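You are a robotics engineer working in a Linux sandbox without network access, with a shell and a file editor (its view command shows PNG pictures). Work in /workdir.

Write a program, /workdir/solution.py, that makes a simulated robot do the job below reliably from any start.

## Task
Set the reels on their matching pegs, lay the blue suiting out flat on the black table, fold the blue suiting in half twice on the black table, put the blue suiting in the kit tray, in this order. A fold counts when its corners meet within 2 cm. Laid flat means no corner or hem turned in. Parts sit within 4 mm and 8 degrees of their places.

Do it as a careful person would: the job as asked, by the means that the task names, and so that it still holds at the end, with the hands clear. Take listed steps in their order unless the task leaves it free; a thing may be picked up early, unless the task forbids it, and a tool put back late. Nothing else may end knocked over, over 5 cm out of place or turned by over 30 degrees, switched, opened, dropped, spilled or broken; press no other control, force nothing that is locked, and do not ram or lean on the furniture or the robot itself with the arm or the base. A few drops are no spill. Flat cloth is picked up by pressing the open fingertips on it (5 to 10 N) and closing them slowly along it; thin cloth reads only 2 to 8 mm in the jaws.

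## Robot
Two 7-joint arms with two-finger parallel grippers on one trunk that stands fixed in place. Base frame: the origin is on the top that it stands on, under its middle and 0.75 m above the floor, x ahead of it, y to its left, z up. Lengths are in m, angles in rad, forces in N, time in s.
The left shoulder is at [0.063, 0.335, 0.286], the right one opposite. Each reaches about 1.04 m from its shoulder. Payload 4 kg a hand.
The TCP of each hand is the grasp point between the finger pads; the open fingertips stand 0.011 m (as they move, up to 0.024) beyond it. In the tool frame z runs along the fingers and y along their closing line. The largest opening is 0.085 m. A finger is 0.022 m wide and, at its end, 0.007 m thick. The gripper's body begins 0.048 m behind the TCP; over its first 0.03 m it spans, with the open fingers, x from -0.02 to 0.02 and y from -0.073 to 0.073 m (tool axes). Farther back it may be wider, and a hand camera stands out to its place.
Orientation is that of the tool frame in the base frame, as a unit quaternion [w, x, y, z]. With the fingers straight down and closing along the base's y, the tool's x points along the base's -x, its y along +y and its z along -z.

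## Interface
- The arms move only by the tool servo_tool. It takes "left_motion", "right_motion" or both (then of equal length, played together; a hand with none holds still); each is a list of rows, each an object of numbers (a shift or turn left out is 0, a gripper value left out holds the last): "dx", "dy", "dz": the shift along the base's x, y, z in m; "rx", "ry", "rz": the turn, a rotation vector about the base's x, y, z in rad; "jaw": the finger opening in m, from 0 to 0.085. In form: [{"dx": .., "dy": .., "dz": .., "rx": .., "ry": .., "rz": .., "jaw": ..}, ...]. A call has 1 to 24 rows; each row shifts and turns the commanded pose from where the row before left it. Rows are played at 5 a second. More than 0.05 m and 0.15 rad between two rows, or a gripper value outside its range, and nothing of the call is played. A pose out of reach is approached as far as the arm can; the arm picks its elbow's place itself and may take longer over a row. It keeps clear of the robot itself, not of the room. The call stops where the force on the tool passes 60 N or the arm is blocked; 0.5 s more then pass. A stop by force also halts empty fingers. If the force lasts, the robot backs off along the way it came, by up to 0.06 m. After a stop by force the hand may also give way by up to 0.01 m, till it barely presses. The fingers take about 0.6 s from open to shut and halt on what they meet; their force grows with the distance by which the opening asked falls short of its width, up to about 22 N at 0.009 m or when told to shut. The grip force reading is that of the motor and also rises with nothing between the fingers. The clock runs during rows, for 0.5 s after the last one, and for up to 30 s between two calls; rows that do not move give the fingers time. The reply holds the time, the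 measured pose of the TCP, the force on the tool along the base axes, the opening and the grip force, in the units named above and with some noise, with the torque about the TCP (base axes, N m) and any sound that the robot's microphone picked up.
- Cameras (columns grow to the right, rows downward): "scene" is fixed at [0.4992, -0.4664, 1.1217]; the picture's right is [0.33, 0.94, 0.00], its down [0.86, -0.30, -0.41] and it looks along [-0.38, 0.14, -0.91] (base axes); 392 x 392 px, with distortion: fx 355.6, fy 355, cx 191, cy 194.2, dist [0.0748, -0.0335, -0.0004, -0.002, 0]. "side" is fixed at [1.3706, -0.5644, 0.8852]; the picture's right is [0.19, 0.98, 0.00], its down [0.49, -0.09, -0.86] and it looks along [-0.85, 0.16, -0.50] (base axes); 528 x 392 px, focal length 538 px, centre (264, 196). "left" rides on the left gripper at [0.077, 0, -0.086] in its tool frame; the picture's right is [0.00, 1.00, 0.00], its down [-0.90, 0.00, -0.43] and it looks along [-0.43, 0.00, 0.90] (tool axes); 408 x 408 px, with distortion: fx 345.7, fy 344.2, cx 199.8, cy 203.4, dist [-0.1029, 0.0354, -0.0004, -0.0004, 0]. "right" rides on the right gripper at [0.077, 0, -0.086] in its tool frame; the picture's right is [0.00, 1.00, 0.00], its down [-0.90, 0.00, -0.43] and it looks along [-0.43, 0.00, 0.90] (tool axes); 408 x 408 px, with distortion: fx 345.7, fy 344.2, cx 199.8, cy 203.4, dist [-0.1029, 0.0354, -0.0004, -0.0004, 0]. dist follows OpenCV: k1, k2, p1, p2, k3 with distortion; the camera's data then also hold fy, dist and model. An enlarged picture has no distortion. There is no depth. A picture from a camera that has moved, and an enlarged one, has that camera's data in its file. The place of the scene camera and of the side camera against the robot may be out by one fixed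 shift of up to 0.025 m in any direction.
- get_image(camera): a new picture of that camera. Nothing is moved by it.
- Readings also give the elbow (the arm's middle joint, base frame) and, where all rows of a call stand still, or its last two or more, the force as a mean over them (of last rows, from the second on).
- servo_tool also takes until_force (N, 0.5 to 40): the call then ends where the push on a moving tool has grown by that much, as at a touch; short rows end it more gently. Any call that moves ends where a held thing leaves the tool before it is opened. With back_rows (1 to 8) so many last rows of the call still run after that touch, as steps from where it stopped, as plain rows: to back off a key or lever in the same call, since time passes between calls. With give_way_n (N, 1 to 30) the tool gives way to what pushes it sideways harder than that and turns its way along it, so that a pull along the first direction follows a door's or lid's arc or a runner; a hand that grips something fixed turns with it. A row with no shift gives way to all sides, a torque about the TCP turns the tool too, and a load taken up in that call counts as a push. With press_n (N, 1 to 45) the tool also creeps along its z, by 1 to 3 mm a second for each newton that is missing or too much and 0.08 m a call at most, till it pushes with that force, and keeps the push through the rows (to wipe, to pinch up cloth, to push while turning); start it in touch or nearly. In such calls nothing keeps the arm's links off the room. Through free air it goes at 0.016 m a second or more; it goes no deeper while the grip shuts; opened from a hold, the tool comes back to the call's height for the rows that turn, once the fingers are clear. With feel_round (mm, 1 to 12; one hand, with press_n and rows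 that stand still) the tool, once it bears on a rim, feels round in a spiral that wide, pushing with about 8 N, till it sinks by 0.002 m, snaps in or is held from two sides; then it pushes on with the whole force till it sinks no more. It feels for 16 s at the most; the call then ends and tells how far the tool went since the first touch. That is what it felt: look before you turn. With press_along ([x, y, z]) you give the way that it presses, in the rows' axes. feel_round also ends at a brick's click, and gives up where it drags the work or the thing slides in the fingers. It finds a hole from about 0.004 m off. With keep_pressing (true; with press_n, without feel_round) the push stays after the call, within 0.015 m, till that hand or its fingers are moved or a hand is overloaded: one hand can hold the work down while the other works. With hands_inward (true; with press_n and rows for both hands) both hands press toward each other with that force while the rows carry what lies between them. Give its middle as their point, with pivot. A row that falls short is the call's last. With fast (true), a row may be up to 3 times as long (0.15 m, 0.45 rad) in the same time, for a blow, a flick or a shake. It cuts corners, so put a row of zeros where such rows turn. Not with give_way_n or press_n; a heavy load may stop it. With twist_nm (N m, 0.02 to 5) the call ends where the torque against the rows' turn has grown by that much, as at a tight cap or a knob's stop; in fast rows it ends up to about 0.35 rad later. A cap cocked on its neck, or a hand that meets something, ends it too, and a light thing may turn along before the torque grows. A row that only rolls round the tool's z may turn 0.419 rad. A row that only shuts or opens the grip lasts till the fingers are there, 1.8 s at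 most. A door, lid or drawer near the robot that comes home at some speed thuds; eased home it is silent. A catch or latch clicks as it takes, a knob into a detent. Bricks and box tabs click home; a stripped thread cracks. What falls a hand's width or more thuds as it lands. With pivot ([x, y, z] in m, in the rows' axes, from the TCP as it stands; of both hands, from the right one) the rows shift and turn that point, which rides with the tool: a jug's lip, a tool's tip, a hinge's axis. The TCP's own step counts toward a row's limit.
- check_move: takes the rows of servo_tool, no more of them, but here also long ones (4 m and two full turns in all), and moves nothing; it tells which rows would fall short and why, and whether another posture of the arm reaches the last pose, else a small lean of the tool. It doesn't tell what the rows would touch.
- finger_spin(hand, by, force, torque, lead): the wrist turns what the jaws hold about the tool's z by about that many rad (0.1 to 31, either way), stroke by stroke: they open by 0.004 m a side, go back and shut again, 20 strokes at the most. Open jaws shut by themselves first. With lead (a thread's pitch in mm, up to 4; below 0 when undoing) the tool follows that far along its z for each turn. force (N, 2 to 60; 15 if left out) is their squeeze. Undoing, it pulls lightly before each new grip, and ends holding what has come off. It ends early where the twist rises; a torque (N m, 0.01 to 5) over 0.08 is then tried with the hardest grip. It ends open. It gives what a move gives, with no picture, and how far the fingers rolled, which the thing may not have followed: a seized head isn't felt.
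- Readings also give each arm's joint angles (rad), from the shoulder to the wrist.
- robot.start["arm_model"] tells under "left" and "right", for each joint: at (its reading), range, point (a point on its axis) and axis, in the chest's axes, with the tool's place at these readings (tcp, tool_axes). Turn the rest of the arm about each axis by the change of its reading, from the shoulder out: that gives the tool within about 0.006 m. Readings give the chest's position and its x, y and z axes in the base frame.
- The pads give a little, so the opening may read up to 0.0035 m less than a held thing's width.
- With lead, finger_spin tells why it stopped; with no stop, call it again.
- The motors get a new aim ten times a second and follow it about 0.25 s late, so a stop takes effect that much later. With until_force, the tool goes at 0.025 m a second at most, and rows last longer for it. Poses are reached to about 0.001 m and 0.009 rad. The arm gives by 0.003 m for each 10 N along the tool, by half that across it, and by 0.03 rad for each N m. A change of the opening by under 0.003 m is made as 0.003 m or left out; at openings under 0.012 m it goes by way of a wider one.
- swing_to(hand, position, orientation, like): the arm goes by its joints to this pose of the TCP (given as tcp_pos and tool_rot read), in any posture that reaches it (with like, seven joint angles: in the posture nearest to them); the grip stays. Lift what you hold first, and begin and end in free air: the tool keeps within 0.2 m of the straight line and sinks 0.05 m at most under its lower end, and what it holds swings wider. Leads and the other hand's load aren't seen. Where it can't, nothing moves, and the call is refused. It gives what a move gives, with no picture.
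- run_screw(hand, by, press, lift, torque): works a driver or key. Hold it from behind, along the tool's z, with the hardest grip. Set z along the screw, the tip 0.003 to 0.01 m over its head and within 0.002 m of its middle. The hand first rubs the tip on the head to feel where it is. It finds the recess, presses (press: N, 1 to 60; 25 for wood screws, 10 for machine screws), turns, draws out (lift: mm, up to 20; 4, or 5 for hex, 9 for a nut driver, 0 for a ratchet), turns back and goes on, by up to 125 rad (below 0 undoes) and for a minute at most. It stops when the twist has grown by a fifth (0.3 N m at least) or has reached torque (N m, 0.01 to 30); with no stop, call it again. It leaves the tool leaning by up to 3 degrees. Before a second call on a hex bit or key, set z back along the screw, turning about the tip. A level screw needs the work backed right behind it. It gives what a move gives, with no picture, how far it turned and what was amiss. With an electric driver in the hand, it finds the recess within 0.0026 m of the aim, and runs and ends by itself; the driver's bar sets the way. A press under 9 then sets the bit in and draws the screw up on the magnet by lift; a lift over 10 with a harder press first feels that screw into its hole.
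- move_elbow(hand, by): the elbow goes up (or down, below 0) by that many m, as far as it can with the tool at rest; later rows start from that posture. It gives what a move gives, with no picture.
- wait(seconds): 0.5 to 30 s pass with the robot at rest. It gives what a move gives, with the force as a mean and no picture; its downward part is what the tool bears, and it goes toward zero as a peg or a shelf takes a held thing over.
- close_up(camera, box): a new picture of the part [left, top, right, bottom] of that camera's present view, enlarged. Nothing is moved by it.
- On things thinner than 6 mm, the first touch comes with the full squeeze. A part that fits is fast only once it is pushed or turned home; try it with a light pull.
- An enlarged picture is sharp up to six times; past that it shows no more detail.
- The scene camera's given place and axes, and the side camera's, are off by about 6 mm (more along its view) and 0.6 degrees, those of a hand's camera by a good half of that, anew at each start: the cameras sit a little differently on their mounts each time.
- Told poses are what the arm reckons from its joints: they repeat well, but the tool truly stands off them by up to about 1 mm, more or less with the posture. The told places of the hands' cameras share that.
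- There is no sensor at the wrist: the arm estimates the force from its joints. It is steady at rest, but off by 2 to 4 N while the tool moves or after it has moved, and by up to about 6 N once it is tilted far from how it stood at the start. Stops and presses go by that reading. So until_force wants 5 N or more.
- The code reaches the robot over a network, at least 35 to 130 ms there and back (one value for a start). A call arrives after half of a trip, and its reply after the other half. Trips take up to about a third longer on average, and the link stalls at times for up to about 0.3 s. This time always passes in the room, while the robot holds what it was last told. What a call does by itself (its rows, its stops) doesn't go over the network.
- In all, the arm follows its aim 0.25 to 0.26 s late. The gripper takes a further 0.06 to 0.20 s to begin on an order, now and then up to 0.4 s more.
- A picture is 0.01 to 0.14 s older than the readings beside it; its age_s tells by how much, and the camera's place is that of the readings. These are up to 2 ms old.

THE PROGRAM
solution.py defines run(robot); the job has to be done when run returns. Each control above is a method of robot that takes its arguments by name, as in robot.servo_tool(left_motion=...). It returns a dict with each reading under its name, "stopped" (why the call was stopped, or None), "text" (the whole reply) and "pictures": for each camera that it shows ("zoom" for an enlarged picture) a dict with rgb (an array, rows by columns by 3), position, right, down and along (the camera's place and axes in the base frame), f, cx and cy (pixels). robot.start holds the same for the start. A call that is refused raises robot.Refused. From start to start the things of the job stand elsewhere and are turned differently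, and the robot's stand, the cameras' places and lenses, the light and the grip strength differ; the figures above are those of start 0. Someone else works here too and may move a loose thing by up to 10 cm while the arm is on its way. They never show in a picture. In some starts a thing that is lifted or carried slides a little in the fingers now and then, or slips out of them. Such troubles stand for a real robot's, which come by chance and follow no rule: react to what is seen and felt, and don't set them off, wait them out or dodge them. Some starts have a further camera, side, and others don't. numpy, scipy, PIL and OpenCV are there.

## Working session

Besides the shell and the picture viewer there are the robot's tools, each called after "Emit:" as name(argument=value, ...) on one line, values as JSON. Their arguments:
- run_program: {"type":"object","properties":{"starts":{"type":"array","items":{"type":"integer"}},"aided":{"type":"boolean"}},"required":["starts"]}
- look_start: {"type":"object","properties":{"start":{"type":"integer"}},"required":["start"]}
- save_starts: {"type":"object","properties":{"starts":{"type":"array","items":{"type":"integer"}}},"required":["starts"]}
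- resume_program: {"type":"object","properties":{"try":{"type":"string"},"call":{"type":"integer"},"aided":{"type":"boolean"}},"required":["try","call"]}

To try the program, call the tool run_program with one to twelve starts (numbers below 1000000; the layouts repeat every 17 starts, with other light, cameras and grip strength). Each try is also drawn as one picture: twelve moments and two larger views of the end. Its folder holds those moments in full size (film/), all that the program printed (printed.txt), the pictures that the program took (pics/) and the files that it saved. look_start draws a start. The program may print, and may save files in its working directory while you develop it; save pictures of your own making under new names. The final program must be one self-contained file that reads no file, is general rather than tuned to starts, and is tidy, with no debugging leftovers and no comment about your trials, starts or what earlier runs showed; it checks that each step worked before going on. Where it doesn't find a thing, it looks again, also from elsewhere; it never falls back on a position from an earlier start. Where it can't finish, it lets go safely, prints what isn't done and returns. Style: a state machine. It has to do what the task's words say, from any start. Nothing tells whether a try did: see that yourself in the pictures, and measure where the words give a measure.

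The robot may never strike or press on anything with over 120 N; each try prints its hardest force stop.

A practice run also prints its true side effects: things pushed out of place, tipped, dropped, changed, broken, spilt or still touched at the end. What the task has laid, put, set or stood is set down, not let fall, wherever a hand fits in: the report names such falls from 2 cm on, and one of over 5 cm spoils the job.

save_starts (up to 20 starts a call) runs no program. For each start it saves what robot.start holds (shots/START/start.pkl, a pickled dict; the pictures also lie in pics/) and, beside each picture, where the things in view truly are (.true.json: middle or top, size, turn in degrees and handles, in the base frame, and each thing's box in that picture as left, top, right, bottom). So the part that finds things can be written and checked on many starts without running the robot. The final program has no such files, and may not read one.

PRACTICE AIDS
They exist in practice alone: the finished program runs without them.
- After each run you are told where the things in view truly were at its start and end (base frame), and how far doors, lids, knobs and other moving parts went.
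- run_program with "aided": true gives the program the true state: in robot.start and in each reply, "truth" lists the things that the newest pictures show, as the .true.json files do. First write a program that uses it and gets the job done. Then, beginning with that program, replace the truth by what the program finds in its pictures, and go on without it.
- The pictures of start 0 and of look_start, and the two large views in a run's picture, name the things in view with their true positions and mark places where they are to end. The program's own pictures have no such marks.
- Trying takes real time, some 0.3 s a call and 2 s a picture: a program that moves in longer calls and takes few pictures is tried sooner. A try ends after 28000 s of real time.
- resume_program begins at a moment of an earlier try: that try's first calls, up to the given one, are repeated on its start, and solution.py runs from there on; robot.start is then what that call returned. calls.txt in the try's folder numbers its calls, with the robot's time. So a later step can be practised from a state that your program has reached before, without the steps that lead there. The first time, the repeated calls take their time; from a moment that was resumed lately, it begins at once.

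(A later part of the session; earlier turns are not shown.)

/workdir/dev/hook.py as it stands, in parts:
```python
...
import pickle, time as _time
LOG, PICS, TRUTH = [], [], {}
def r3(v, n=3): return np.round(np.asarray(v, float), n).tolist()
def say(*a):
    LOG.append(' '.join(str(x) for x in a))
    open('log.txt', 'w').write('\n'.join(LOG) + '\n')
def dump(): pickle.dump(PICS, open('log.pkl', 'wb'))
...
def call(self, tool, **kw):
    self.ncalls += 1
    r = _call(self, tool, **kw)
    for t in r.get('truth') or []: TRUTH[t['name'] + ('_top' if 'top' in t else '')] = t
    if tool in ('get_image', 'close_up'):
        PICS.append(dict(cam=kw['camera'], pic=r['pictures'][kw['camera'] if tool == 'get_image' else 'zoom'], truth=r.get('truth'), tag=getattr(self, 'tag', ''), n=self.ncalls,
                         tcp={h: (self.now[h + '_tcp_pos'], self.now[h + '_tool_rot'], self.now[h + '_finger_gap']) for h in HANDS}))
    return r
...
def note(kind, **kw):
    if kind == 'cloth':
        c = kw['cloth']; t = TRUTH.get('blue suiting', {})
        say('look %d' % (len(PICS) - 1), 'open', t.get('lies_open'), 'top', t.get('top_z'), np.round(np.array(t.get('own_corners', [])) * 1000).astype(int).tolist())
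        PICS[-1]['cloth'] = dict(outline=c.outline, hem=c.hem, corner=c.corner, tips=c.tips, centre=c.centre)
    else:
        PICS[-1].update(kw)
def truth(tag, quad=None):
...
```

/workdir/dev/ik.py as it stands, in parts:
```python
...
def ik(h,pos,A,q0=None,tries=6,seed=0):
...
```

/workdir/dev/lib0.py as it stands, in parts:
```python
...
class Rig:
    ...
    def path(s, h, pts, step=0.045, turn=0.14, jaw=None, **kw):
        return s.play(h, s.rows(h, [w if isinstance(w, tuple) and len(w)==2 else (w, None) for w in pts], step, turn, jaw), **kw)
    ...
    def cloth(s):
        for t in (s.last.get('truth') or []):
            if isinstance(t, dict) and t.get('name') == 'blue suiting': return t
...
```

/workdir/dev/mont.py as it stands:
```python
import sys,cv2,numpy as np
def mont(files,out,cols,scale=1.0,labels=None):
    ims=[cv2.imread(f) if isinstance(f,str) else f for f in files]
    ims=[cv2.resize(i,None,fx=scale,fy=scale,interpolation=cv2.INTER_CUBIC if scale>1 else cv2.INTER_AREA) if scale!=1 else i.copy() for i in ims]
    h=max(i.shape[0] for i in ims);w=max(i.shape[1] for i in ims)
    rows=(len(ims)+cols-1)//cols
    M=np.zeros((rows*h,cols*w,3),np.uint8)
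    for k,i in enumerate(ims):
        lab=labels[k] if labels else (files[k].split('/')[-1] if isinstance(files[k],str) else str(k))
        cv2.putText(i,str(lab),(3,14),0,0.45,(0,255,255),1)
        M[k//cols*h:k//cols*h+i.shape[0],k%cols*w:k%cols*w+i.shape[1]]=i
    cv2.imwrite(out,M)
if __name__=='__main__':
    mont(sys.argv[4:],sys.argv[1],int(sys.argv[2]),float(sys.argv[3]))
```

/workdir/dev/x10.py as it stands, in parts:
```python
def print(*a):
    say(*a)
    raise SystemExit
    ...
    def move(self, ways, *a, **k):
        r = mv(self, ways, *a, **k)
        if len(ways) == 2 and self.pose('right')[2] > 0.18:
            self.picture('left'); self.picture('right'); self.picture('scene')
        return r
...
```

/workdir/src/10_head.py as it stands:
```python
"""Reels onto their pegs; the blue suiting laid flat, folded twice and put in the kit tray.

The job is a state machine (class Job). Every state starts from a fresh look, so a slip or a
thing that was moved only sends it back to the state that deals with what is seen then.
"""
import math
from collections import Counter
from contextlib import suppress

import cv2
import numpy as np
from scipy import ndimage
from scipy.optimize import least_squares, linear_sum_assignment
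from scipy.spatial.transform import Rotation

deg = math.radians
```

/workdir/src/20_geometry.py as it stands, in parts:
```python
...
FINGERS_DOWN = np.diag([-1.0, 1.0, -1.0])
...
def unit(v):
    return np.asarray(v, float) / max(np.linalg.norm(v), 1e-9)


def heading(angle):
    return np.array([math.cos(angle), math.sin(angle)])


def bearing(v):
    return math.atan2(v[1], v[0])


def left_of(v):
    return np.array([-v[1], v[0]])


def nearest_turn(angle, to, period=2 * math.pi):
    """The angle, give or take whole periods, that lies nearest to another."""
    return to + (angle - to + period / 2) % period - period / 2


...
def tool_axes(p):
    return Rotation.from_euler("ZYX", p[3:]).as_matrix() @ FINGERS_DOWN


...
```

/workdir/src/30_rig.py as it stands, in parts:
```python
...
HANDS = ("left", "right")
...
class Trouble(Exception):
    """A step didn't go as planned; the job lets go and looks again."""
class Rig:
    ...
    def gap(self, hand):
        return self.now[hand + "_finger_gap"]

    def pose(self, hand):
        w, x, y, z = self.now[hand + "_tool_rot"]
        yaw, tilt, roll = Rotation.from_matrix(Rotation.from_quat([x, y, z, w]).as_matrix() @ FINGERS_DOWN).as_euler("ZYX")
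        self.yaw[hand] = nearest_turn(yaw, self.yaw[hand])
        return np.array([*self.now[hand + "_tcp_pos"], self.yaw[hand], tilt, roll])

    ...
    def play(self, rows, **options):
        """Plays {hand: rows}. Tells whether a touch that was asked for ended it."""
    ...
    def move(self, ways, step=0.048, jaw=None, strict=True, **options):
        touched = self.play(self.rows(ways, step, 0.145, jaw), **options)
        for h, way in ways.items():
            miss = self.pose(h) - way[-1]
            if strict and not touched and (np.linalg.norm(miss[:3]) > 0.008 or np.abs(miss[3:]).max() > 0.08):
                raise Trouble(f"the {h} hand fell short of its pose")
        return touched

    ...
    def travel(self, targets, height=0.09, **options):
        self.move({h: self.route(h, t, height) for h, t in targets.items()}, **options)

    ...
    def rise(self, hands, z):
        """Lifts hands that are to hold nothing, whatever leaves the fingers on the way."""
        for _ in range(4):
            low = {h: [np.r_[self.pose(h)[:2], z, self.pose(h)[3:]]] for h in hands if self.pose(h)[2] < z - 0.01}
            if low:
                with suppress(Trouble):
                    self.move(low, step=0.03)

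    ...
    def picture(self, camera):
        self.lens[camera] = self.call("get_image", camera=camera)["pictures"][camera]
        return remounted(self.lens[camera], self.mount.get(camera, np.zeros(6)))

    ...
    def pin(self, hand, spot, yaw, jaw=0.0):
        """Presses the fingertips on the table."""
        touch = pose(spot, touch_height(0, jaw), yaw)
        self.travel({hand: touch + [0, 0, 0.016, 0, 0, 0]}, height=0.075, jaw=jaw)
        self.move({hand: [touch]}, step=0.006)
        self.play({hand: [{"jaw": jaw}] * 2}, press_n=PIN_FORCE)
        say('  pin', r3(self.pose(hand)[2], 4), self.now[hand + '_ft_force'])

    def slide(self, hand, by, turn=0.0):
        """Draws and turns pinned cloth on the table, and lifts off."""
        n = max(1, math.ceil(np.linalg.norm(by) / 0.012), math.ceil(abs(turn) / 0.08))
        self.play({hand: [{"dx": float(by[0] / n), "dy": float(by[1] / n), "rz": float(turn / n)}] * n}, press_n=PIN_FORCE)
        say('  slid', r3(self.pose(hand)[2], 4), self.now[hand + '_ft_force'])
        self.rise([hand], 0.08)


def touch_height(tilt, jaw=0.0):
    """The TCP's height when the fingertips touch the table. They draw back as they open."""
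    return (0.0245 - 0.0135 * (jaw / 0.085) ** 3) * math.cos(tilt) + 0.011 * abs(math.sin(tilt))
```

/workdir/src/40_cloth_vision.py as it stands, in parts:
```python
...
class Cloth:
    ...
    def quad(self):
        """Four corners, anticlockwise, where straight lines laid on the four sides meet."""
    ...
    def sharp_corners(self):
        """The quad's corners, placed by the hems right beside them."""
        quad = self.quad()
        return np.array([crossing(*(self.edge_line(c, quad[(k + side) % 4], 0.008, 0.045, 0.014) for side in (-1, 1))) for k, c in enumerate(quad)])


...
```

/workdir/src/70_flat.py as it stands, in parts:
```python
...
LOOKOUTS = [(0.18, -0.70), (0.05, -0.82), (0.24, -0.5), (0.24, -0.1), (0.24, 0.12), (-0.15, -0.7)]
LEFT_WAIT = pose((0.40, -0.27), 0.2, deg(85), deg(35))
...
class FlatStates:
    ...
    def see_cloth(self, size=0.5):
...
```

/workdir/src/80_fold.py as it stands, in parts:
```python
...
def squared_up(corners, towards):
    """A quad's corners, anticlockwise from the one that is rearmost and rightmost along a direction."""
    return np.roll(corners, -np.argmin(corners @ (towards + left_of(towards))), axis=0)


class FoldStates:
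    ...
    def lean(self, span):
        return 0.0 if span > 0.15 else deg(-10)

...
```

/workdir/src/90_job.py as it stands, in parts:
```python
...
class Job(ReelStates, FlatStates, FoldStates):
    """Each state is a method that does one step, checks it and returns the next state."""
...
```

```bash
cd /workdir; cat > dev/ik2.py <<'E'
from ik import *
def face(az,el,phi=0.0,side=1):
    """tool axes: wrist toward az, raised by el; camera to the right of az (side=1); then turned about y by phi"""
    a=np.r_[np.cos(el)*heading(az),np.sin(el)]; x=side*np.r_[-left_of(heading(az)),0]; z=-a
    return Rotation.from_rotvec([0,-phi,0]).as_matrix()@np.array([x,np.cross(z,x),z]).T
if __name__=='__main__':
  for h,ys,azs in (('right',(-0.72,-0.68,-0.58,-0.54),(0,15,30,45)),('left',(-0.45,-0.41,-0.37),(45,55,65,75))):
    for y in ys:
        for el in (5,15,25):
            out=[]
            for az in azs:
                e,q=ik(h,np.array([0.39,y,0.0]),face(deg(az),deg(el)),tries=3)
                out.append('az%d:%3.0f %s'%(az,e*1000,np.round(q[[3,5,6]],1).tolist()))
            print(h,y,'el',el,' | '.join(out))
E
cd dev && time python3 ik2.py
```

```text
right -0.72 el 5 az0: 55 [0.5, 2.0, -0.7] | az15: 19 [0.5, 2.0, -0.6] | az30:  0 [0.7, 2.0, -0.9] | az45:  0 [1.1, 1.7, -1.1]
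right -0.72 el 15 az0: 36 [0.5, 2.0, -0.7] | az15:  2 [0.4, 2.0, -0.6] | az30:  0 [0.9, 1.8, -1.0] | az45:  0 [1.2, 1.6, -1.1]
right -0.72 el 25 az0: 15 [0.5, 2.0, -0.8] | az15:  0 [0.7, 1.9, -0.9] | az30:  0 [1.0, 1.6, -1.0] | az45:  0 [1.3, 1.4, -1.1]
right -0.68 el 5 az0: 50 [0.6, 2.0, -0.7] | az15: 15 [0.6, 2.0, -0.6] | az30:  0 [0.8, 2.0, -1.0] | az45:  0 [1.1, 1.7, -1.2]
right -0.68 el 15 az0: 29 [0.6, 2.0, -0.8] | az15:  0 [0.6, 2.0, -0.9] | az30:  0 [1.0, 1.8, -1.0] | az45:  0 [1.3, 1.6, -1.2]
right -0.68 el 25 az0:  7 [0.5, 2.0, -0.8] | az15:  0 [0.8, 1.8, -1.0] | az30:  0 [1.1, 1.6, -1.1] | az45:  0 [1.4, 1.4, -1.1]
right -0.58 el 5 az0: 40 [0.8, 2.0, -0.9] | az15: 10 [0.8, 2.0, -0.8] | az30:  0 [0.9, 2.0, -1.2] | az45:  0 [1.2, 1.8, -1.3]
right -0.58 el 15 az0: 16 [0.8, 2.0, -1.0] | az15:  0 [0.8, 2.0, -1.2] | az30:  0 [1.1, 1.8, -1.2] | az45:  0 [1.3, 1.6, -1.3]
right -0.58 el 25 az0:  0 [0.8, 2.0, -1.2] | az15:  0 [1.0, 1.8, -1.2] | az30:  0 [1.2, 1.6, -1.2] | az45:  0 [1.5, 1.4, -1.2]
right -0.54 el 5 az0: 38 [0.9, 2.0, -1.0] | az15: 10 [0.8, 2.0, -0.8] | az30:  0 [1.0, 2.0, -1.2] | az45:  0 [1.2, 1.8, -1.3]
right -0.54 el 15 az0: 13 [0.8, 2.0, -1.0] | az15:  0 [0.9, 2.0, -1.2] | az30:  0 [1.1, 1.8, -1.2] | az45:  0 [1.3, 1.6, -1.3]
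right -0.54 el 25 az0:  0 [0.9, 1.9, -1.3] | az15:  0 [1.1, 1.8, -1.3] | az30:  0 [1.3, 1.6, -1.2] | az45:  0 [1.5, 1.4, -1.3]
left -0.45 el 5 az45: 50 [0.1, 1.3, 0.3] | az55: 23 [0.1, 1.3, 0.3] | az65:  0 [0.3, 1.2, 0.5] | az75:  0 [0.8, 1.0, 0.9]
left -0.45 el 15 az45: 42 [0.1, 1.3, 0.2] | az55: 15 [0.1, 1.3, 0.2] | az65:  0 [0.5, 1.1, 0.5] | az75:  0 [0.8, 0.8, 0.8]
left -0.45 el 25 az45: 36 [0.1, 1.3, 0.1] | az55: 10 [0.1, 1.3, 0.1] | az65:  0 [0.5, 1.0, 0.4] | az75:  0 [0.9, 0.7, 0.6]
left -0.41 el 5 az45: 35 [0.1, 1.4, 0.3] | az55:  8 [0.1, 1.4, 0.3] | az65:  0 [0.6, 1.2, 0.8] | az75:  0 [0.9, 1.0, 1.1]
left -0.41 el 15 az45: 27 [0.1, 1.4, 0.2] | az55:  0 [0.1, 1.3, 0.3] | az65:  0 [0.7, 1.0, 0.7] | az75:  0 [1.0, 0.8, 1.0]
left -0.41 el 25 az45: 20 [0.1, 1.4, 0.2] | az55:  0 [0.3, 1.2, 0.3] | az65:  0 [0.8, 0.9, 0.5] | az75:  0 [1.0, 0.7, 0.8]
left -0.37 el 5 az45: 21 [0.1, 1.5, 0.3] | az55:  0 [0.4, 1.4, 0.6] | az65:  0 [0.8, 1.2, 0.9] | az75:  0 [1.1, 1.1, 1.2]
left -0.37 el 15 az45: 12 [0.1, 1.5, 0.3] | az55:  0 [0.6, 1.3, 0.6] | az65:  0 [0.9, 1.0, 0.8] | az75:  0 [1.2, 0.9, 1.1]
left -0.37 el 25 az45:  5 [0.1, 1.5, 0.2] | az55:  0 [0.6, 1.2, 0.5] | az65:  0 [1.0, 0.9, 0.7] | az75:  0 [1.2, 0.7, 0.9]
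real	0m11.583s
user	0m11.719s
sys	0m0.056s
```

```bash
cd /workdir; cat > dev/x12.py <<'E'
OVERHANG, HEM_LINE, TIP = 0.032, -0.435, 0.0245
SLANT = {"left": deg(70), "right": deg(33)}
def TC(): return np.array(TRUTH['blue suiting']['own_corners'])
def hem_pose(hand, x, y, z, raised):
    axes = Rotation.from_rotvec([0, -raised, 0]).as_matrix() @ tool_axes(pose((0, 0), 0, SLANT[hand] + deg(90), 0.0, deg(82)))
    yaw, tilt, roll = Rotation.from_matrix(axes @ FINGERS_DOWN).as_euler("ZYX")
    return np.r_[np.array([x, y, z]) - TIP * axes[:, 2], nearest_turn(yaw, deg(120)), tilt, roll]
def push_out(job, q):
    rig, E = job.rig, job.edge
    along = unit(q[2] - q[1]); fwd = -left_of(along); w = np.linalg.norm(q[2] - q[1])
    spots = {'right': q[1] + 0.02 * along - 0.048 * fwd, 'left': q[2] - 0.02 * along - 0.048 * fwd}
    goals = {'right': np.array([E + OVERHANG - 0.048, HEM_LINE - w + 0.02]), 'left': np.array([E + OVERHANG - 0.048, HEM_LINE - 0.02])}
    yaw = bearing(along); lean = {'left': deg(31), 'right': 0.0 if w > 0.2 else deg(-10)}
    touch = {h: pose(spots[h], touch_height(lean[h]), yaw, lean[h]) for h in HANDS}
    rig.travel({h: touch[h] + [0, 0, 0.016, 0, 0, 0] for h in HANDS}, height=0.075, jaw=0.0)
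    rig.move({h: [touch[h]] for h in HANDS}, step=0.006)
    press = dict(press_n=6, press_along=[0, 0, -1])
    rig.play({h: [{'jaw': 0.0}] * 2 for h in HANDS}, **press)
    n = max(2, math.ceil(max(np.linalg.norm(goals[h] - spots[h]) for h in HANDS) / 0.012))
    rig.play({h: [{'dx': float((goals[h] - spots[h])[0] / n), 'dy': float((goals[h] - spots[h])[1] / n), 'rz': float((deg(90) - yaw) / n)}] * n for h in HANDS}, **press)
    rig.rise(HANDS, 0.08); truth('pushed')
    return w
def double(job, w):
    rig, E = job.rig, job.edge
    ys = {'left': HEM_LINE - 0.028, 'right': HEM_LINE - w + 0.008}
    def way(*st): return {h: [hem_pose(h, E + x, ys[h], z, deg(a)) for x, z, a in st] for h in HANDS}
    rig.move(way((0.02, 0.11, 65), (0.055, 0.07, 25), (0.055, -0.008, 0), (0.015, -0.008, 0)), jaw=0.06)
    truth('open'); snap(job, 'open')
    rig.move(way((0.015, -0.004, 0)), jaw=0.03); rig.move(way((0.015, 0.001, 0)), jaw=0.0)
    rig.play({h: [{'jaw': 0.0}] for h in HANDS})
    say('gaps', [rig.gap(h) for h in HANDS], rig.now['time']); truth('gripped'); snap(job, 'gripped')
    rig.move(way((0.01, 0.04, 25), (-0.02, 0.15, 55), (-0.02, 0.3, 65), (0.07, 0.3, 65)), step=0.035); truth('hang')
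    rig.move(way((0.07, 0.18, 65), (-0.04, 0.17, 65)), step=0.025); truth('swept')
    rig.move(way((-0.165, 0.14, 65)), step=0.018); truth('back'); snap(job, 'back')
    rig.move(way((-0.115, 0.135, 65)), step=0.015); truth('apex')
    rig.move(way((-0.03, 0.055, 50)), step=0.015); truth('near'); snap(job, 'near')
    rig.move(way((0.012, 0.014, 35)), step=0.012); truth('laid'); snap(job, 'laid')
    rig.move(way((0.012, 0.018, 35)), jaw=0.018)
    rig.move(way((0.055, 0.03, 35), (0.05, 0.1, 60)), step=0.015); truth('strip')
    job.cloth_at = np.array([E - 0.05, HEM_LINE - w / 2])
def snap(job, tag):
    job.rig.tag = tag
    for h in HANDS: job.rig.picture(h)
    job.rig.tag = ''
def trial(self):
    job, rig = self, self.rig
    job.edge = 0.3705
    def true_quad(n):
        return squared_up(job.cloth.sharp_corners(), heading(0))
    q = true_quad(0); truth('flat', q); q = TC()[truth.order][:, :2]
    w = push_out(job, q)
    double(job, w)
    job.cloth = cloth = job.see_cloth(0.42); note('cloth', cloth=cloth); truth('strip')
    q = squared_up(cloth.quad(), heading(0)); c = q.mean(0); goal = np.array([job.edge - 0.17, HEM_LINE - 0.09])
    rig.pin("right", c, deg(180), 0.085); rig.slide('right', np.array([goal[0] - c[0], 0]) * 0.6); c[0] += 0.6 * (goal[0] - c[0])
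    rig.pin("right", c, deg(180), 0.085); rig.slide("right", goal - c, deg(-90)); job.cloth_at = goal
    job.cloth = cloth = job.see_cloth(0.42); note('cloth', cloth=cloth); truth('strip')
    w = push_out(job, squared_up(cloth.sharp_corners(), heading(0)))
    double(job, w)
    job.cloth = cloth = job.see_cloth(0.3); note('cloth', cloth=cloth); truth('packet')
    raise SystemExit
def run(robot):
    global TIME_LIMIT, LOOKOUTS
    TIME_LIMIT = 380; LOOKOUTS = LOOKOUTS[:2]
    job = Job(robot); job.fallback = job.judge_spread
    Job.fold_square = trial
    Job.recover = lambda self: None
    try: job.run()
    except SystemExit: pass
    finally:
        say(dict(job.visits), job.rig.now['time'], job.rig.now['text'][:400])
        dump()
E
dev/b.sh dev/hook.py dev/x12.py; cat dev/b.sh; cat dev/x10.py | head -30; ls runs | tail -20
```

```text
1418 solution.py
#!/bin/bash
# usage: b.sh [extra files]  -> solution.py = src/* + extras
cd /workdir; cat src/*.py "$@" > solution.py; python -m py_compile solution.py && wc -l solution.py
def print(*a):
    say(*a)
    raise SystemExit
def fold_way(self, y, yaw, tilt, farther):
    stations = [(-0.01, 0.19), (0.045, 0.18), (0.045, 0.035), (-0.136 - farther, 0.033)]
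    return [pose((self.table.front + x, y), z, yaw, tilt) for x, z in stations]
Job.fold_way = fold_way
def run(robot):
    job = Job(robot); job.fallback = job.judge_spread; job.cloth_at = np.array([0.21, -0.61])
    def stop(self): raise SystemExit
    Job.turn_strip = Job.unfold = Job.spread = Job.pull_open = stop
    mv = Rig.move
    def move(self, ways, *a, **k):
        r = mv(self, ways, *a, **k)
        if len(ways) == 2 and self.pose('right')[2] > 0.18:
            self.picture('left'); self.picture('right'); self.picture('scene')
        return r
    Rig.move = move
    try: job.run()
    except SystemExit: pass
    finally:
        say(dict(job.visits), job.rig.now['time'])
        dump()
039_start407
039_start408
039_start409
039_start410
039_start411
039_start412
040_start405
041_start409
042_start421
042_start422
042_start423
042_start424
042_start425
042_start426
042_start427
042_start428
042_start429
042_start430
042_start431
042_start432
```

Emit:
resume_program(try="037_start305", call=36, aided=true)

```text
start 305: the program ran to its end; ended at 118 s after 19 calls; force stops 0; side effects: suiting blue is still touched; picture: runs/043_start305/film.png
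truly, at the start (base frame, m): kit tray middle [0.234, -0.107, 0.02], turned 1.0 degrees; cream thread reel middle [0.286, -0.176, 0.031], turned 1.0 degrees; teal thread reel middle [0.18, -0.17, 0.031], turned 1.0 degrees; orange thread reel middle [0.192, -0.088, 0.031], turned 1.0 degrees; purple thread reel middle [0.29, -0.094, 0.031], turned 1.0 degrees; blue suiting middle [0.037, -0.708, 0.012], its own corners [[-0.043, -0.736, 0.0], [-0.028, -0.631, 0.0], [0.005, -0.647, 0.034], [0.156, -0.796, 0.0]], 35% lying open; black table top [-0.057, -0.129, 0.0], turned 90.0 degrees; kit tray top [0.235, -0.137, 0.005], turned 1.0 degrees
truly, at the end (base frame, m): kit tray middle [0.234, -0.107, 0.02], turned 1.0 degrees; cream thread reel middle [0.286, -0.176, 0.031], turned 1.0 degrees; teal thread reel middle [0.18, -0.17, 0.031], turned 1.0 degrees; orange thread reel middle [0.192, -0.088, 0.031], turned 1.0 degrees; purple thread reel middle [0.29, -0.094, 0.031], turned 1.0 degrees; blue suiting middle [0.426, -0.59, 0.161], its own corners [[0.444, -0.726, 0.313], [0.443, -0.741, 0.028], [0.397, -0.45, 0.01], [0.42, -0.447, 0.305]], 14% lying open; black table top [-0.057, -0.129, 0.0], turned 90.0 degrees; kit tray top [0.235, -0.137, 0.005], turned 1.0 degrees
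trial: the left hand fell short of its pose
not done: set the reels on their pegs; lay the suiting flat; fold it twice; put it in the tray
```

```bash
cd /workdir; cat runs/043_start305/log.txt | cut -c1-900; cat > dev/snaps.py <<'E'
# usage: snaps.py cols scale rundir [tags]
import sys,pickle,glob,numpy as np
sys.path.insert(0,'/workdir/dev')
from mont import mont
ims=[];lab=[]
for r in sys.argv[3].split(','):
  for k,e in enumerate(pickle.load(open(glob.glob('/workdir/runs/%s*/log.pkl'%r)[0],'rb'))):
    if e.get('tag') and (len(sys.argv)<5 or e['tag'] in sys.argv[4].split(',')):
        ims.append(np.ascontiguousarray((255*(e['pic']['rgb']/255)**0.7).astype(np.uint8)[...,::-1])); lab.append('%s.%d %s %s'%(r[-3:],k,e['tag'],e['cam']))
mont(ims,'/workdir/view/a.png',int(sys.argv[1]),float(sys.argv[2]),lab)
E
python3 dev/snaps.py 4 1.0 043
```

```text
  untwist right [-1.49, 0.48, -0.96, 1.12, 0.58, 1.96, -2.44] [-0.85, 0.34, 0.18, 1.15, 0.2, 1.82, -2.08]
look 1 open 0.99 top 0.008 [[354, -730, 0], [65, -754, 0], [36, -462, 1], [329, -443, 0]]
  quad [0.289, 0.287, 0.292, 0.29] [0.005, 0.004, 0.001] area 0.957 margin 0.02
  FLAT
   T flat [[65, -754, 0], [354, -730, 0], [329, -443, 0], [36, -462, 1]] open 0.99 top 0.008 seen-true [[1, -2], [-4, 1], [-1, -1], [1, -5]]
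   T pushed [[110, -725, 0], [398, -724, -10], [398, -436, -9], [105, -433, 1]] open 0.99 top 0.007 
   T open [[110, -725, 0], [398, -724, -10], [398, -436, -9], [105, -433, 1]] open 0.99 top 0.007 
gaps [0.0017, 0.0017] 112.0
   T gripped [[113, -724, 0], [399, -725, 2], [396, -435, 3], [110, -432, 1]] open 0.98 top 0.012 
{'judge_spread': 1, 'trial': 1, '<lambda>': 1} 117.7 time: 117.7
left_tcp_pos: [0.4222, -0.4484, 0.3081]
left_tool_rot: [0.485, 0.692, -0.433, 0.314]
left_ft_force: [4.6, 0.0, -1.0]
left_ft_torque: [-0.16, 0.43, -0.86]
left_finger_gap: 0.0017
left_gripper_force: 43.2
left_joint angles: [0.466, 1.356, -1.552, 1.14, -1.649, -0.414, 2.571]
left_elbow: [0.4308, 0.156, 0.3819]
right_tcp_pos: [0.445, -0.7023, 0.3203]
right_tool_rot: [0.293, 0.728, -0.614,
```

View /workdir/view/a.png

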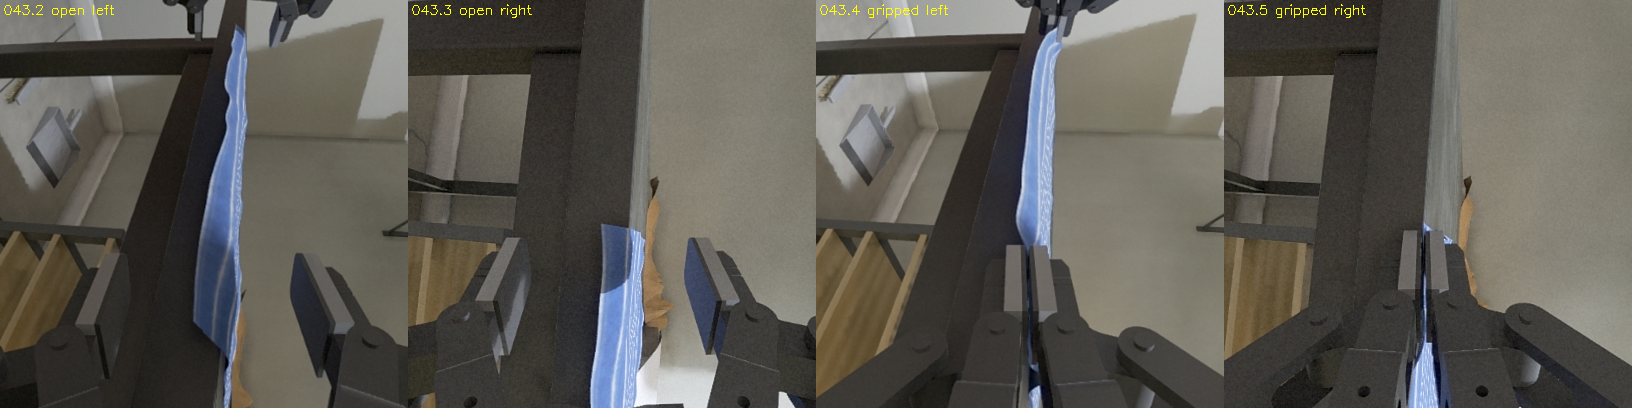

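```bash
cd /workdir/dev; cat > ik3.py <<'E'
from ik import *
exec(open('x12.py').read().split('def push_out')[0])
E=0.3705
for h,y in (('left',-0.463),('right',-0.72),('right',-0.575)):
    q=None; print(h,y)
    p=pose((0.32,y),0.08,deg(90),deg(31) if h=='left' else 0); e,q=ik(h,p[:3],tool_axes(p)); print(' pin',np.round(q,2))
    for x,z,a in [(0.02,0.11,65),(0.055,0.07,25),(0.055,-0.008,0),(0.015,0,0),(0.01,0.04,25),(-0.02,0.15,55),(-0.02,0.3,65),(0.07,0.3,65),(0.07,0.18,65),(-0.04,0.17,65),(-0.165,0.14,65),(-0.03,0.055,50),(0.012,0.014,35)]:
        p=hem_pose(h,E+x,y,z,deg(a)); e,q=ik(h,p[:3],tool_axes(p),q,tries=1); print('  ',x,z,a,round(e*1000),np.round(q,2),np.round(np.degrees(p[3:])))
E
python3 ik3.py; cat ../runs/043_start305/calls.txt | tail -20
```

```text
left -0.463
 pin [ 1.18  1.17 -0.    0.73 -0.29  0.75  0.56]
   0.02 0.11 65 0 [ 0.92  1.13 -0.08  1.29 -2.08  0.64  2.11] [139.  58.  46.]
   0.055 0.07 25 0 [ 0.82  1.4  -0.    0.86 -1.71  0.97  1.07] [158.  23.  73.]
   0.055 -0.008 0 0 [ 0.79  1.76  0.    0.37 -1.69  1.13  0.56] [160.   0.  82.]
   0.015 0 0 0 [ 0.83  1.64 -0.    0.68 -1.8   1.12  0.76] [160.   0.  82.]
   0.01 0.04 25 0 [ 0.87  1.39  0.    1.   -1.84  0.96  1.25] [158.  23.  73.]
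   -0.02 0.15 55 0 [ 0.99  1.04 -0.    1.35 -2.04  0.71  1.83] [148.  50.  56.]
   -0.02 0.3 65 0 [ 1.02  0.78  0.    1.33 -1.75  0.54  1.6 ] [139.  58.  46.]
   0.07 0.3 65 0 [ 0.89  0.9   0.    1.08 -1.49  0.64  1.35] [139.  58.  46.]
   0.07 0.18 65 0 [ 0.89  1.06 -0.    1.16 -1.8   0.66  1.74] [139.  58.  46.]
   -0.04 0.17 65 0 [ 1.05  0.96 -0.    1.45 -2.2   0.63  2.11] [139.  58.  46.]
   -0.165 0.14 65 0 [ 1.27  0.95 -0.    1.65 -2.66  0.69  2.46] [139.  58.  46.]
   -0.03 0.055 50 0 [ 0.99  1.23 -0.    1.3  -2.14  0.8   1.9 ] [150.  46.  60.]
   0.012 0.014 35 0 [ 0.89  1.4   0.    1.03 -1.9   0.9   1.47] [156.  33.  69.]
right -0.72
 pin [-1.06  0.66 -0.12  1.74  0.1   0.75 -0.68]
   0.02 0.11 65 0 [-0.48  0.65  0.    1.79  0.88  0.86 -1.56] [105.  30.  21.]
   0.055 0.07 25 0 [-0.34  1.21  0.    1.06  0.83  1.62 -1.14] [120.  13.  61.]
   0.055 -0.008 0 0 [-0.28  1.74  0.18  0.41  0.86  1.99 -0.73] [123.   0.  82.]
   0.015 0 0 0 [-0.34  1.6   0.    0.77  0.97  1.9  -0.95] [123.   0.  82.]
   0.01 0.04 25 0 [-0.37  1.19 -0.    1.26  0.85  1.49 -1.26] [120.  13.  61.]
   -0.02 0.15 55 0 [-0.47  0.62 -0.    1.75  0.83  1.06 -1.41] [110.  26.  32.]
   -0.02 0.3 65 0 [-0.52  0.31  0.    1.63  0.67  1.19 -1.13] [105.  30.  21.]
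   0.07 0.3 65 0 [-0.43  0.49 -0.    1.35  0.65  1.33 -1.14] [105.  30.  21.]
   0.07 0.18 65 0 [-0.43  0.62  0.    1.56  0.73  1.07 -1.36] [105.  30.  21.]
   -0.04 0.17 65 0 [-0.55  0.45  0.    1.91  0.85  0.88 -1.45] [105.  30.  21.]
   -0.165 0.14 65 0 [-0.76  0.35  0.    2.26  1.16  0.63 -1.64] [105.  30.  21.]
   -0.03 0.055 50 0 [-0.46  0.84  0.    1.77  0.94  0.99 -1.58] [113.  25.  37.]
   0.012 0.014 35 0 [-0.38  1.13  0.    1.39  0.85  1.3  -1.39] [118.  18.  52.]
right -0.575
 pin [-0.76  0.48 -0.    2.12 -0.    0.54 -0.81]
   0.02 0.11 65 0 [-0.16  0.58  0.    1.95  0.78  0.95 -1.81] [105.  30.  21.]
   0.055 0.07 25 0 [-0.11  1.15  0.    1.23  0.66  1.66 -1.33] [120.  13.  61.]
   0.055 -0.008 0 0 [-0.04  1.64  0.21  0.7   0.6   1.99 -0.96] [123.   0.  82.]
   0.015 0 0 0 [-0.11  1.54  0.    0.97  0.73  1.92 -1.16] [123.   0.  82.]
   0.01 0.04 25 0 [-0.12  1.14 -0.    1.41  0.67  1.52 -1.44] [120.  13.  61.]
   -0.02 0.15 55 0 [-0.16  0.54 -0.    1.91  0.7   1.14 -1.64] [110.  26.  32.]
   -0.02 0.3 65 0 [-0.18  0.2   0.    1.79  0.62  1.36 -1.42] [105.  30.  21.]
   0.07 0.3 65 0 [-0.14  0.4  -0.    1.5   0.61  1.44 -1.4 ] [105.  30.  21.]
   0.07 0.18 65 0 [-0.14  0.54 -0.    1.71  0.66  1.17 -1.61] [105.  30.  21.]
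   -0.04 0.17 65 0 [-0.19  0.36 -0.    2.08  0.75  1.   -1.72] [105.  30.  21.]
   -0.165 0.14 65 0 [-0.29  0.23 -0.    2.47  0.97  0.78 -1.93] [105.  30.  21.]
   -0.03 0.055 50 0 [-0.16  0.79  0.    1.93  0.78  1.03 -1.78] [113.  25.  37.]
   0.012 0.014 35 0 [-0.13  1.08  0.    1.54  0.68  1.32 -1.57] [118.  18.  52.]
36 85.7 s close_up
37 87.2 s servo_tool
38 90.9 s swing_to
39 91.0 s get_image
40 91.1 s close_up
41 96.0 s servo_tool
42 97.1 s servo_tool
43 98.1 s servo_tool
44 100.1 s servo_tool
45 101.0 s servo_tool
46 106.4 s servo_tool
47 108.5 s servo_tool
48 108.6 s get_image
49 108.7 s get_image
50 109.9 s servo_tool
51 111.2 s servo_tool
52 112.0 s servo_tool
53 112.0 s get_image
54 112.1 s get_image
55 117.7 s servo_tool
```

```bash
cd /workdir; python3 - <<'E'
s=open('dev/x12.py').read()
s=s.replace("""    rig.move(way((0.02, 0.11, 65), (0.055, 0.07, 25), (0.055, -0.008, 0), (0.015, -0.008, 0)), jaw=0.06)
""","""    for h, p in way((0.045, 0.085, 25)).items():
        x, y, z, qw = Rotation.from_matrix(tool_axes(p[0])).as_quat()
        rig.call('swing_to', hand=h, position=p[0][:3].tolist(), orientation=[float(qw), float(x), float(y), float(z)], like=LIKE[h]); rig.pose(h)
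    joints(rig)
    rig.move(way((0.05, 0.04, 10), (0.05, -0.008, 0), (0.015, -0.008, 0)), jaw=0.06); joints(rig)
""")
s=s.replace("""way((0.01, 0.04, 25), (-0.02, 0.15, 55), (-0.02, 0.3, 65), (0.07, 0.3, 65)), step=0.035); truth('hang')""","""way((0.01, 0.04, 25), (-0.03, 0.15, 45), (-0.02, 0.29, 45), (0.06, 0.29, 45)), step=0.035); truth('hang'); joints(rig)""")
s=s.replace("(0.07, 0.18, 65), (-0.04, 0.17, 65)","(0.06, 0.18, 45), (-0.04, 0.17, 45)").replace("0.14, 65)), step=0.018); truth('back')","0.14, 45)), step=0.018); joints(rig); truth('back')").replace("0.135, 65","0.135, 45").replace("0.055, 50","0.055, 45").replace("(0.05, 0.1, 60)","(0.05, 0.1, 45)")
s=s.replace("def snap(","""LIKE = {'left': [0.85, 1.35, 0, 0.9, -1.7, 1.0, 1.1], 'right': [-0.3, 1.2, 0, 1.1, 0.8, 1.6, -1.2]}
def joints(rig): say('   q', *[r3(rig.now[h + '_joint angles'], 1) for h in HANDS], rig.now['time'])
def snap(""")
s=s.replace("job.rig.now['text'][:400]","job.rig.now['text'][-700:]")
s=s.replace("    job.cloth_at = np.array([E - 0.05, HEM_LINE - w / 2])","""    job.cloth_at = np.array([E - 0.05, HEM_LINE - w / 2])
    rig.move({'left': [LEFT_WAIT], 'right': [pose((E, HEM_LINE - w), 0.25, deg(90))]}); joints(rig)""")
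open('dev/x12.py','w').write(s)
E
dev/b.sh dev/hook.py dev/x12.py
```

```text
1425 solution.py
```

Emit:
resume_program(try="037_start305", call=36, aided=true)

```text
start 305: the program ran to its end; ended at 114 s after 16 calls; force stops 0; side effects: suiting blue is still touched; picture: runs/044_start305/film.png
truly, at the start (base frame, m): kit tray middle [0.234, -0.107, 0.02], turned 1.0 degrees; cream thread reel middle [0.286, -0.176, 0.031], turned 1.0 degrees; teal thread reel middle [0.18, -0.17, 0.031], turned 1.0 degrees; orange thread reel middle [0.192, -0.088, 0.031], turned 1.0 degrees; purple thread reel middle [0.29, -0.094, 0.031], turned 1.0 degrees; blue suiting middle [0.037, -0.708, 0.012], its own corners [[-0.043, -0.736, 0.0], [-0.028, -0.631, 0.0], [0.005, -0.647, 0.034], [0.156, -0.796, 0.0]], 35% lying open; black table top [-0.057, -0.129, 0.0], turned 90.0 degrees; kit tray top [0.235, -0.137, 0.005], turned 1.0 degrees
truly, at the end (base frame, m): kit tray middle [0.234, -0.107, 0.02], turned 1.0 degrees; cream thread reel middle [0.286, -0.176, 0.031], turned 1.0 degrees; teal thread reel middle [0.18, -0.17, 0.031], turned 1.0 degrees; orange thread reel middle [0.192, -0.088, 0.031], turned 1.0 degrees; purple thread reel middle [0.29, -0.094, 0.031], turned 1.0 degrees; blue suiting middle [0.26, -0.574, 0.001], its own corners [[0.404, -0.723, 0.002], [0.116, -0.718, 0.0], [0.114, -0.426, 0.001], [0.402, -0.438, -0.001]], 98% lying open; black table top [-0.057, -0.129, 0.0], turned 90.0 degrees; kit tray top [0.235, -0.137, 0.005], turned 1.0 degrees
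trial: the left hand fell short of its pose
not done: set the reels on their pegs; lay the suiting flat; fold it twice; put it in the tray
```

```bash
cd /workdir; cat runs/044_start305/log.txt | cut -c1-600; python3 dev/snaps.py 6 0.63 044 back,near,laid
```

```text
  untwist right [-1.49, 0.48, -0.97, 1.12, 0.59, 1.96, -2.45] [-0.84, 0.34, 0.19, 1.15, 0.2, 1.82, -2.08]
look 1 open 0.99 top 0.008 [[354, -730, 0], [65, -754, 0], [36, -462, 1], [329, -443, 0]]
  quad [0.29, 0.287, 0.292, 0.29] [0.004, 0.004, 0.0] area 0.958 margin 0.02
  FLAT
   T flat [[65, -754, 0], [354, -730, 0], [329, -443, 0], [36, -462, 1]] open 0.99 top 0.008 seen-true [[1, -2], [-5, 1], [-2, 0], [1, -5]]
   T pushed [[111, -725, 0], [398, -725, -10], [399, -436, -10], [107, -432, 1]] open 0.99 top 0.007 
   q [0.8, 1.4, -0.1, 0.9, -1.7, 0.9, 1.1] [-0.3, 1.2, 0.0, 1.1, 0.8, 1.6, -1.2] 109.1
   q [0.8, 1.7, -0.1, 0.6, -1.7, 1.1, 0.7] [-0.3, 1.6, 0.1, 0.8, 0.9, 1.9, -0.9] 111.0
   T open [[111, -725, 0], [398, -725, -10], [399, -436, -10], [107, -432, 1]] open 0.99 top 0.007 
{'judge_spread': 1, 'trial': 1, '<lambda>': 1} 113.6 r_gap: 0.0017
left_gripper_force: 43.4
left_joint angles: [0.787, 1.66, -0.11, 0.639, -1.679, 1.087, 0.75]
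left_elbow: [0.3589, 0.0369, 0.2491]
right_tcp_pos: [0.4064, -0.7022, 0.0045]
right_tool_rot: [0.577, 0.662, -0.362, -0.314]
right_ft_force: [1.0, 1.3, 0.6]
right_ft_torque: [-0.44, 0.09, 0.12]
right_finger_gap: 0.0017
right_gripper_force: 44.0
right_joint angles: [-0.305, 1.599, 0.073, 0.778, 0.902, 1.876, -0.937]
right_elbow: [0.4589, -0.462, 0.2741]
left joints allow a turn about the tool's z of: [2.269, -3.84]
right joints allow a turn about the tool's z of: [2.269, -4.014]
chest position: [-0.0, -0.0002, 0.2858]
chest axes: [[1.0, 0.0, 0.0], [0.0, 1.0, 0.0001], [0.0, -0.0001, 1.0]]Traceback (most recent call last):
  File "/workdir/dev/snaps.py", line 10, in <module>
    mont(ims,'/workdir/view/a.png',int(sys.argv[1]),float(sys.argv[2]),lab)
    ~~~~^^^^^^^^^^^^^^^^^^^^^^^^^^^^^^^^^^^^^^^^^^^^^^^^^^^^^^^^^^^^^^^^^^^
  File "/workdir/dev/mont.py", line 5, in mont
    h=max(i.shape[0] for i in ims);w=max(i.shape[1] for i in ims)
ValueError: max() iterable argument is empty
```

```bash
cd /workdir; python3 - <<'E'
s=open('src/30_rig.py').read()
s=s.replace("""                raise Trouble(f"the {h} hand fell short of its pose")""","""                say('  SHORT', h, r3(miss), 'of', r3(way[-1]), *[r3(self.now[k + '_joint angles'], 1) for k in HANDS], self.now[h + '_ft_force'], self.now['time'])
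                if not LENIENT: raise Trouble(f"the {h} hand fell short of its pose")""")
open('src/30_rig.py','w').write(s)
s=open('dev/hook.py').read()
s=s.replace("LOG, PICS, TRUTH = [], [], {}","LOG, PICS, TRUTH, LENIENT = [], [], {}, False")
open('dev/hook.py','w').write(s)
s=open('dev/x12.py').read()
s=s.replace("    job.edge = 0.3705","    job.edge = 0.3705; globals()['LENIENT'] = True").replace("job.rig.now['text'][-700:]","job.rig.now['text'][:100]")
open('dev/x12.py','w').write(s)
E
dev/b.sh dev/hook.py dev/x12.py
```

```text
1426 solution.py
```

Emit:
resume_program(try="037_start305", call=36, aided=true)

```text
start 305: the program ran to its end; ended at 192 s after 66 calls; force stops 1, the hardest at 60 N; side effects: suiting blue is still touched; picture: runs/045_start305/film.png
truly, at the start (base frame, m): kit tray middle [0.234, -0.107, 0.02], turned 1.0 degrees; cream thread reel middle [0.286, -0.176, 0.031], turned 1.0 degrees; teal thread reel middle [0.18, -0.17, 0.031], turned 1.0 degrees; orange thread reel middle [0.192, -0.088, 0.031], turned 1.0 degrees; purple thread reel middle [0.29, -0.094, 0.031], turned 1.0 degrees; blue suiting middle [0.037, -0.708, 0.012], its own corners [[-0.043, -0.736, 0.0], [-0.028, -0.631, 0.0], [0.005, -0.647, 0.034], [0.156, -0.796, 0.0]], 35% lying open; black table top [-0.057, -0.129, 0.0], turned 90.0 degrees; kit tray top [0.235, -0.137, 0.005], turned 1.0 degrees
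truly, at the end (base frame, m): kit tray middle [0.234, -0.107, 0.02], turned 1.0 degrees; cream thread reel middle [0.286, -0.176, 0.031], turned 1.0 degrees; teal thread reel middle [0.18, -0.17, 0.031], turned 1.0 degrees; orange thread reel middle [0.192, -0.088, 0.031], turned 1.0 degrees; purple thread reel middle [0.29, -0.094, 0.031], turned 1.0 degrees; blue suiting middle [0.261, -0.513, 0.005], its own corners [[0.117, -0.581, 0.001], [0.12, -0.582, 0.0], [0.384, -0.571, 0.023], [0.402, -0.572, 0.031]], 45% lying open; black table top [-0.057, -0.129, 0.0], turned 90.0 degrees; kit tray top [0.235, -0.137, 0.005], turned 1.0 degrees
trial: stopped in row 5 (left hand): the force on the tool passed its limit at 60 N (the readings are from after the stop); the commanded pose is now the measured one
not done: set the reels on their pegs; lay the suiting flat; fold it twice; put it in the tray
```

```bash
cd /workdir; cat runs/045_start305/log.txt | cut -c1-400; python3 dev/snaps.py 6 0.63 045 back,near,laid
```

```text
  untwist right [-1.49, 0.48, -0.97, 1.12, 0.59, 1.96, -2.45] [-0.84, 0.34, 0.19, 1.15, 0.2, 1.82, -2.08]
look 1 open 0.99 top 0.008 [[354, -730, 0], [65, -754, 0], [36, -462, 1], [329, -443, 0]]
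  quad [0.29, 0.287, 0.292, 0.29] [0.004, 0.004, 0.0] area 0.958 margin 0.02
  FLAT
   T flat [[65, -754, 0], [354, -730, 0], [329, -443, 0], [36, -462, 1]] open 0.99 top 0.008 seen-true [[1, -2], [-5, 1], [-2, 0], [1, -5]]
  SHORT left [0.001, 0.004, -0.008, 0.002, -0.011, 0.0] of [0.353, -0.457, 0.08, 1.571, 0.541, -0.006] [1.2, 1.2, 0.1, 0.7, -0.4, 0.8, 0.7] [-1.0, 0.7, -0.1, 1.7, 0.1, 0.8, -0.8] [3.5, -0.8, -0.5] 101.4
   T pushed [[110, -725, 0], [398, -724, -10], [399, -436, -10], [106, -432, 1]] open 0.99 top 0.007 
   q [0.8, 1.4, -0.1, 0.9, -1.7, 0.9, 1.1] [-0.3, 1.2, -0.0, 1.1, 0.8, 1.6, -1.2] 109.0
   q [0.8, 1.7, -0.1, 0.6, -1.7, 1.1, 0.7] [-0.3, 1.6, 0.1, 0.8, 0.9, 1.9, -0.9] 110.8
   T open [[110, -725, 0], [398, -724, -10], [399, -436, -10], [106, -432, 1]] open 0.99 top 0.007 
gaps [0.0017, 0.0017] 114.3
   T gripped [[113, -725, 0], [400, -726, 1], [401, -437, 4], [108, -432, 1]] open 0.98 top 0.008 
  SHORT left [-0.018, -0.006, -0.002, 0.075, -0.009, 0.041] of [0.434, -0.44, 0.298, 2.666, 0.727, 1.102] [0.9, 0.9, -0.1, 1.1, -1.6, 0.7, 1.1] [-0.4, 0.7, -0.1, 1.2, 0.8, 1.7, -1.0] [5.3, 0.6, -0.9] 118.8
   T hang [[446, -728, 20], [441, -726, 301], [417, -446, 297], [420, -437, 10]] open 0.16 top 0.303 R [-5, 2, 281] L [-3, -9, 287]
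   q [0.9, 0.9, -0.1, 1.1, -1.6, 0.7, 1.1] [-0.4, 0.7, -0.1, 1.2, 0.8, 1.7, -1.0] 118.8
   T swept [[366, -726, -89], [340, -726, 182], [335, -440, 179], [374, -434, -97]] open 0.24 top 0.185 
   q [1.1, 1.0, -0.1, 1.6, -2.4, 0.7, 2.1] [-0.6, 0.6, 0.0, 2.1, 1.0, 1.0, -1.5] 123.7
   T back [[393, -720, -4], [215, -725, 150], [209, -440, 149], [389, -428, 2]] open 0.68 top 0.153 
   T apex [[393, -720, -5], [266, -726, 146], [260, -440, 144], [389, -428, 1]] open 0.55 top 0.149 
   T near [[393, -720, -5], [350, -726, 66], [344, -440, 64], [389, -428, 1]] open 0.51 top 0.069 
   T laid [[400, -720, -6], [395, -726, 23], [387, -440, 22], [390, -427, 0]] open 0.5 top 0.026 R [-5, -6, 29] L [-3, -13, 22]
   T strip [[399, -720, -10], [400, -724, -10], [394, -438, 1], [390, -427, 0]] open 0.5 top 0.014 R [1, -4, 0] L [4, -11, 1]
   q [1.1, 0.7, 0.3, 1.4, -0.9, 0.8, 1.4] [-1.1, 0.5, -0.3, 1.4, 0.2, 1.3, -0.8] 137.0
look 12 open 0.5 top 0.014 [[400, -724, -10], [399, -720, -10], [390, -427, 0], [394, -438, 1]]
   T strip [[399, -720, -10], [400, -724, -10], [394, -438, 1], [390, -427, 0]] open 0.5 top 0.014 R [1, -4, 0] L [4, -11, 1]
  pin 0.0124 [-1.2, -0.5, 8.7]
  slid 0.0119 [4.4, 0.0, 10.8]
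  pin 0.0125 [0.3, 0.0, 8.6]
  slid 0.011 [2.1, -1.9, 9.6]
look 13 open 0.5 top 0.011 [[62, -617, 1], [66, -616, 0], [353, -587, 0], [342, -591, 3]]
   T strip [[66, -616, 0], [62, -617, 1], [342, -591, 3], [353, -587, 0]] open 0.5 top 0.011 R [-4, -1, 1] L [-11, -4, 3]
  SHORT left [0.0, 0.002, -0.008, 0.001, -0.006, -0.003] of [0.354, -0.456, 0.08, 1.568, 0.547, -0.001] [1.3, 1.2, 0.5, 0.7, -0.8, 0.9, 0.8] [-0.9, 0.6, -0.2, 2.0, -0.0, 0.7, -0.8] [4.4, -0.2, -0.4] 178.9
   T pushed [[114, -587, 0], [110, -587, 1], [396, -579, -8], [399, -576, -19]] open 0.51 top 0.01 
   q [0.8, 1.4, -0.1, 0.9, -1.7, 0.9, 1.1] [-0.1, 1.1, -0.0, 1.3, 0.7, 1.7, -1.3] 185.4
   q [0.8, 1.7, -0.1, 0.6, -1.7, 1.1, 0.7] [-0.1, 1.6, 0.0, 1.0, 0.7, 1.9, -1.2] 187.3
   T open [[114, -587, 0], [110, -587, 1], [396, -579, -8], [399, -576, -19]] open 0.51 top 0.01 
gaps [0.0017, 0.0017] 190.7
   T gripped [[120, -582, 0], [117, -581, 1], [408, -572, 5], [388, -571, 2]] open 0.49 top 0.018 
{'judge_spread': 1, 'trial': 1, '<lambda>': 1} 192.3 time: 192.3
left_tcp_pos: [0.3757, -0.4471, 0.0299]
left_tool_rot: [0.626, 0.757, -0.187, -0.009]
le
```

```bash
cd /workdir; tail -5 runs/045_start305/calls.txt; ls runs/045_start305/film; python3 - <<'E'
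import pickle,glob,numpy as np,sys
sys.path.insert(0,'/workdir/dev')
from mont import mont
import cv2
L=pickle.load(open('runs/045_start305/log.pkl','rb'))
ims=[np.ascontiguousarray((255*(e['pic']['rgb']/255)**0.7).astype(np.uint8)[...,::-1]) for e in L[6:]]
lab=['%d %s %s'%(k+6,e['tag'],e['cam']) for k,e in enumerate(L[6:])]
mont(ims,'view/a.png',4,0.95,lab)
E
```

```text
98 189.9 s servo_tool
99 190.7 s servo_tool
100 190.8 s get_image
101 190.8 s get_image
102 192.3 s servo_tool
00_86s.png
01_91s.png
02_96s.png
03_109s.png
04_119s.png
05_125s.png
06_133s.png
07_142s.png
08_149s.png
09_173s.png
10_185s.png
11_192s.png
```

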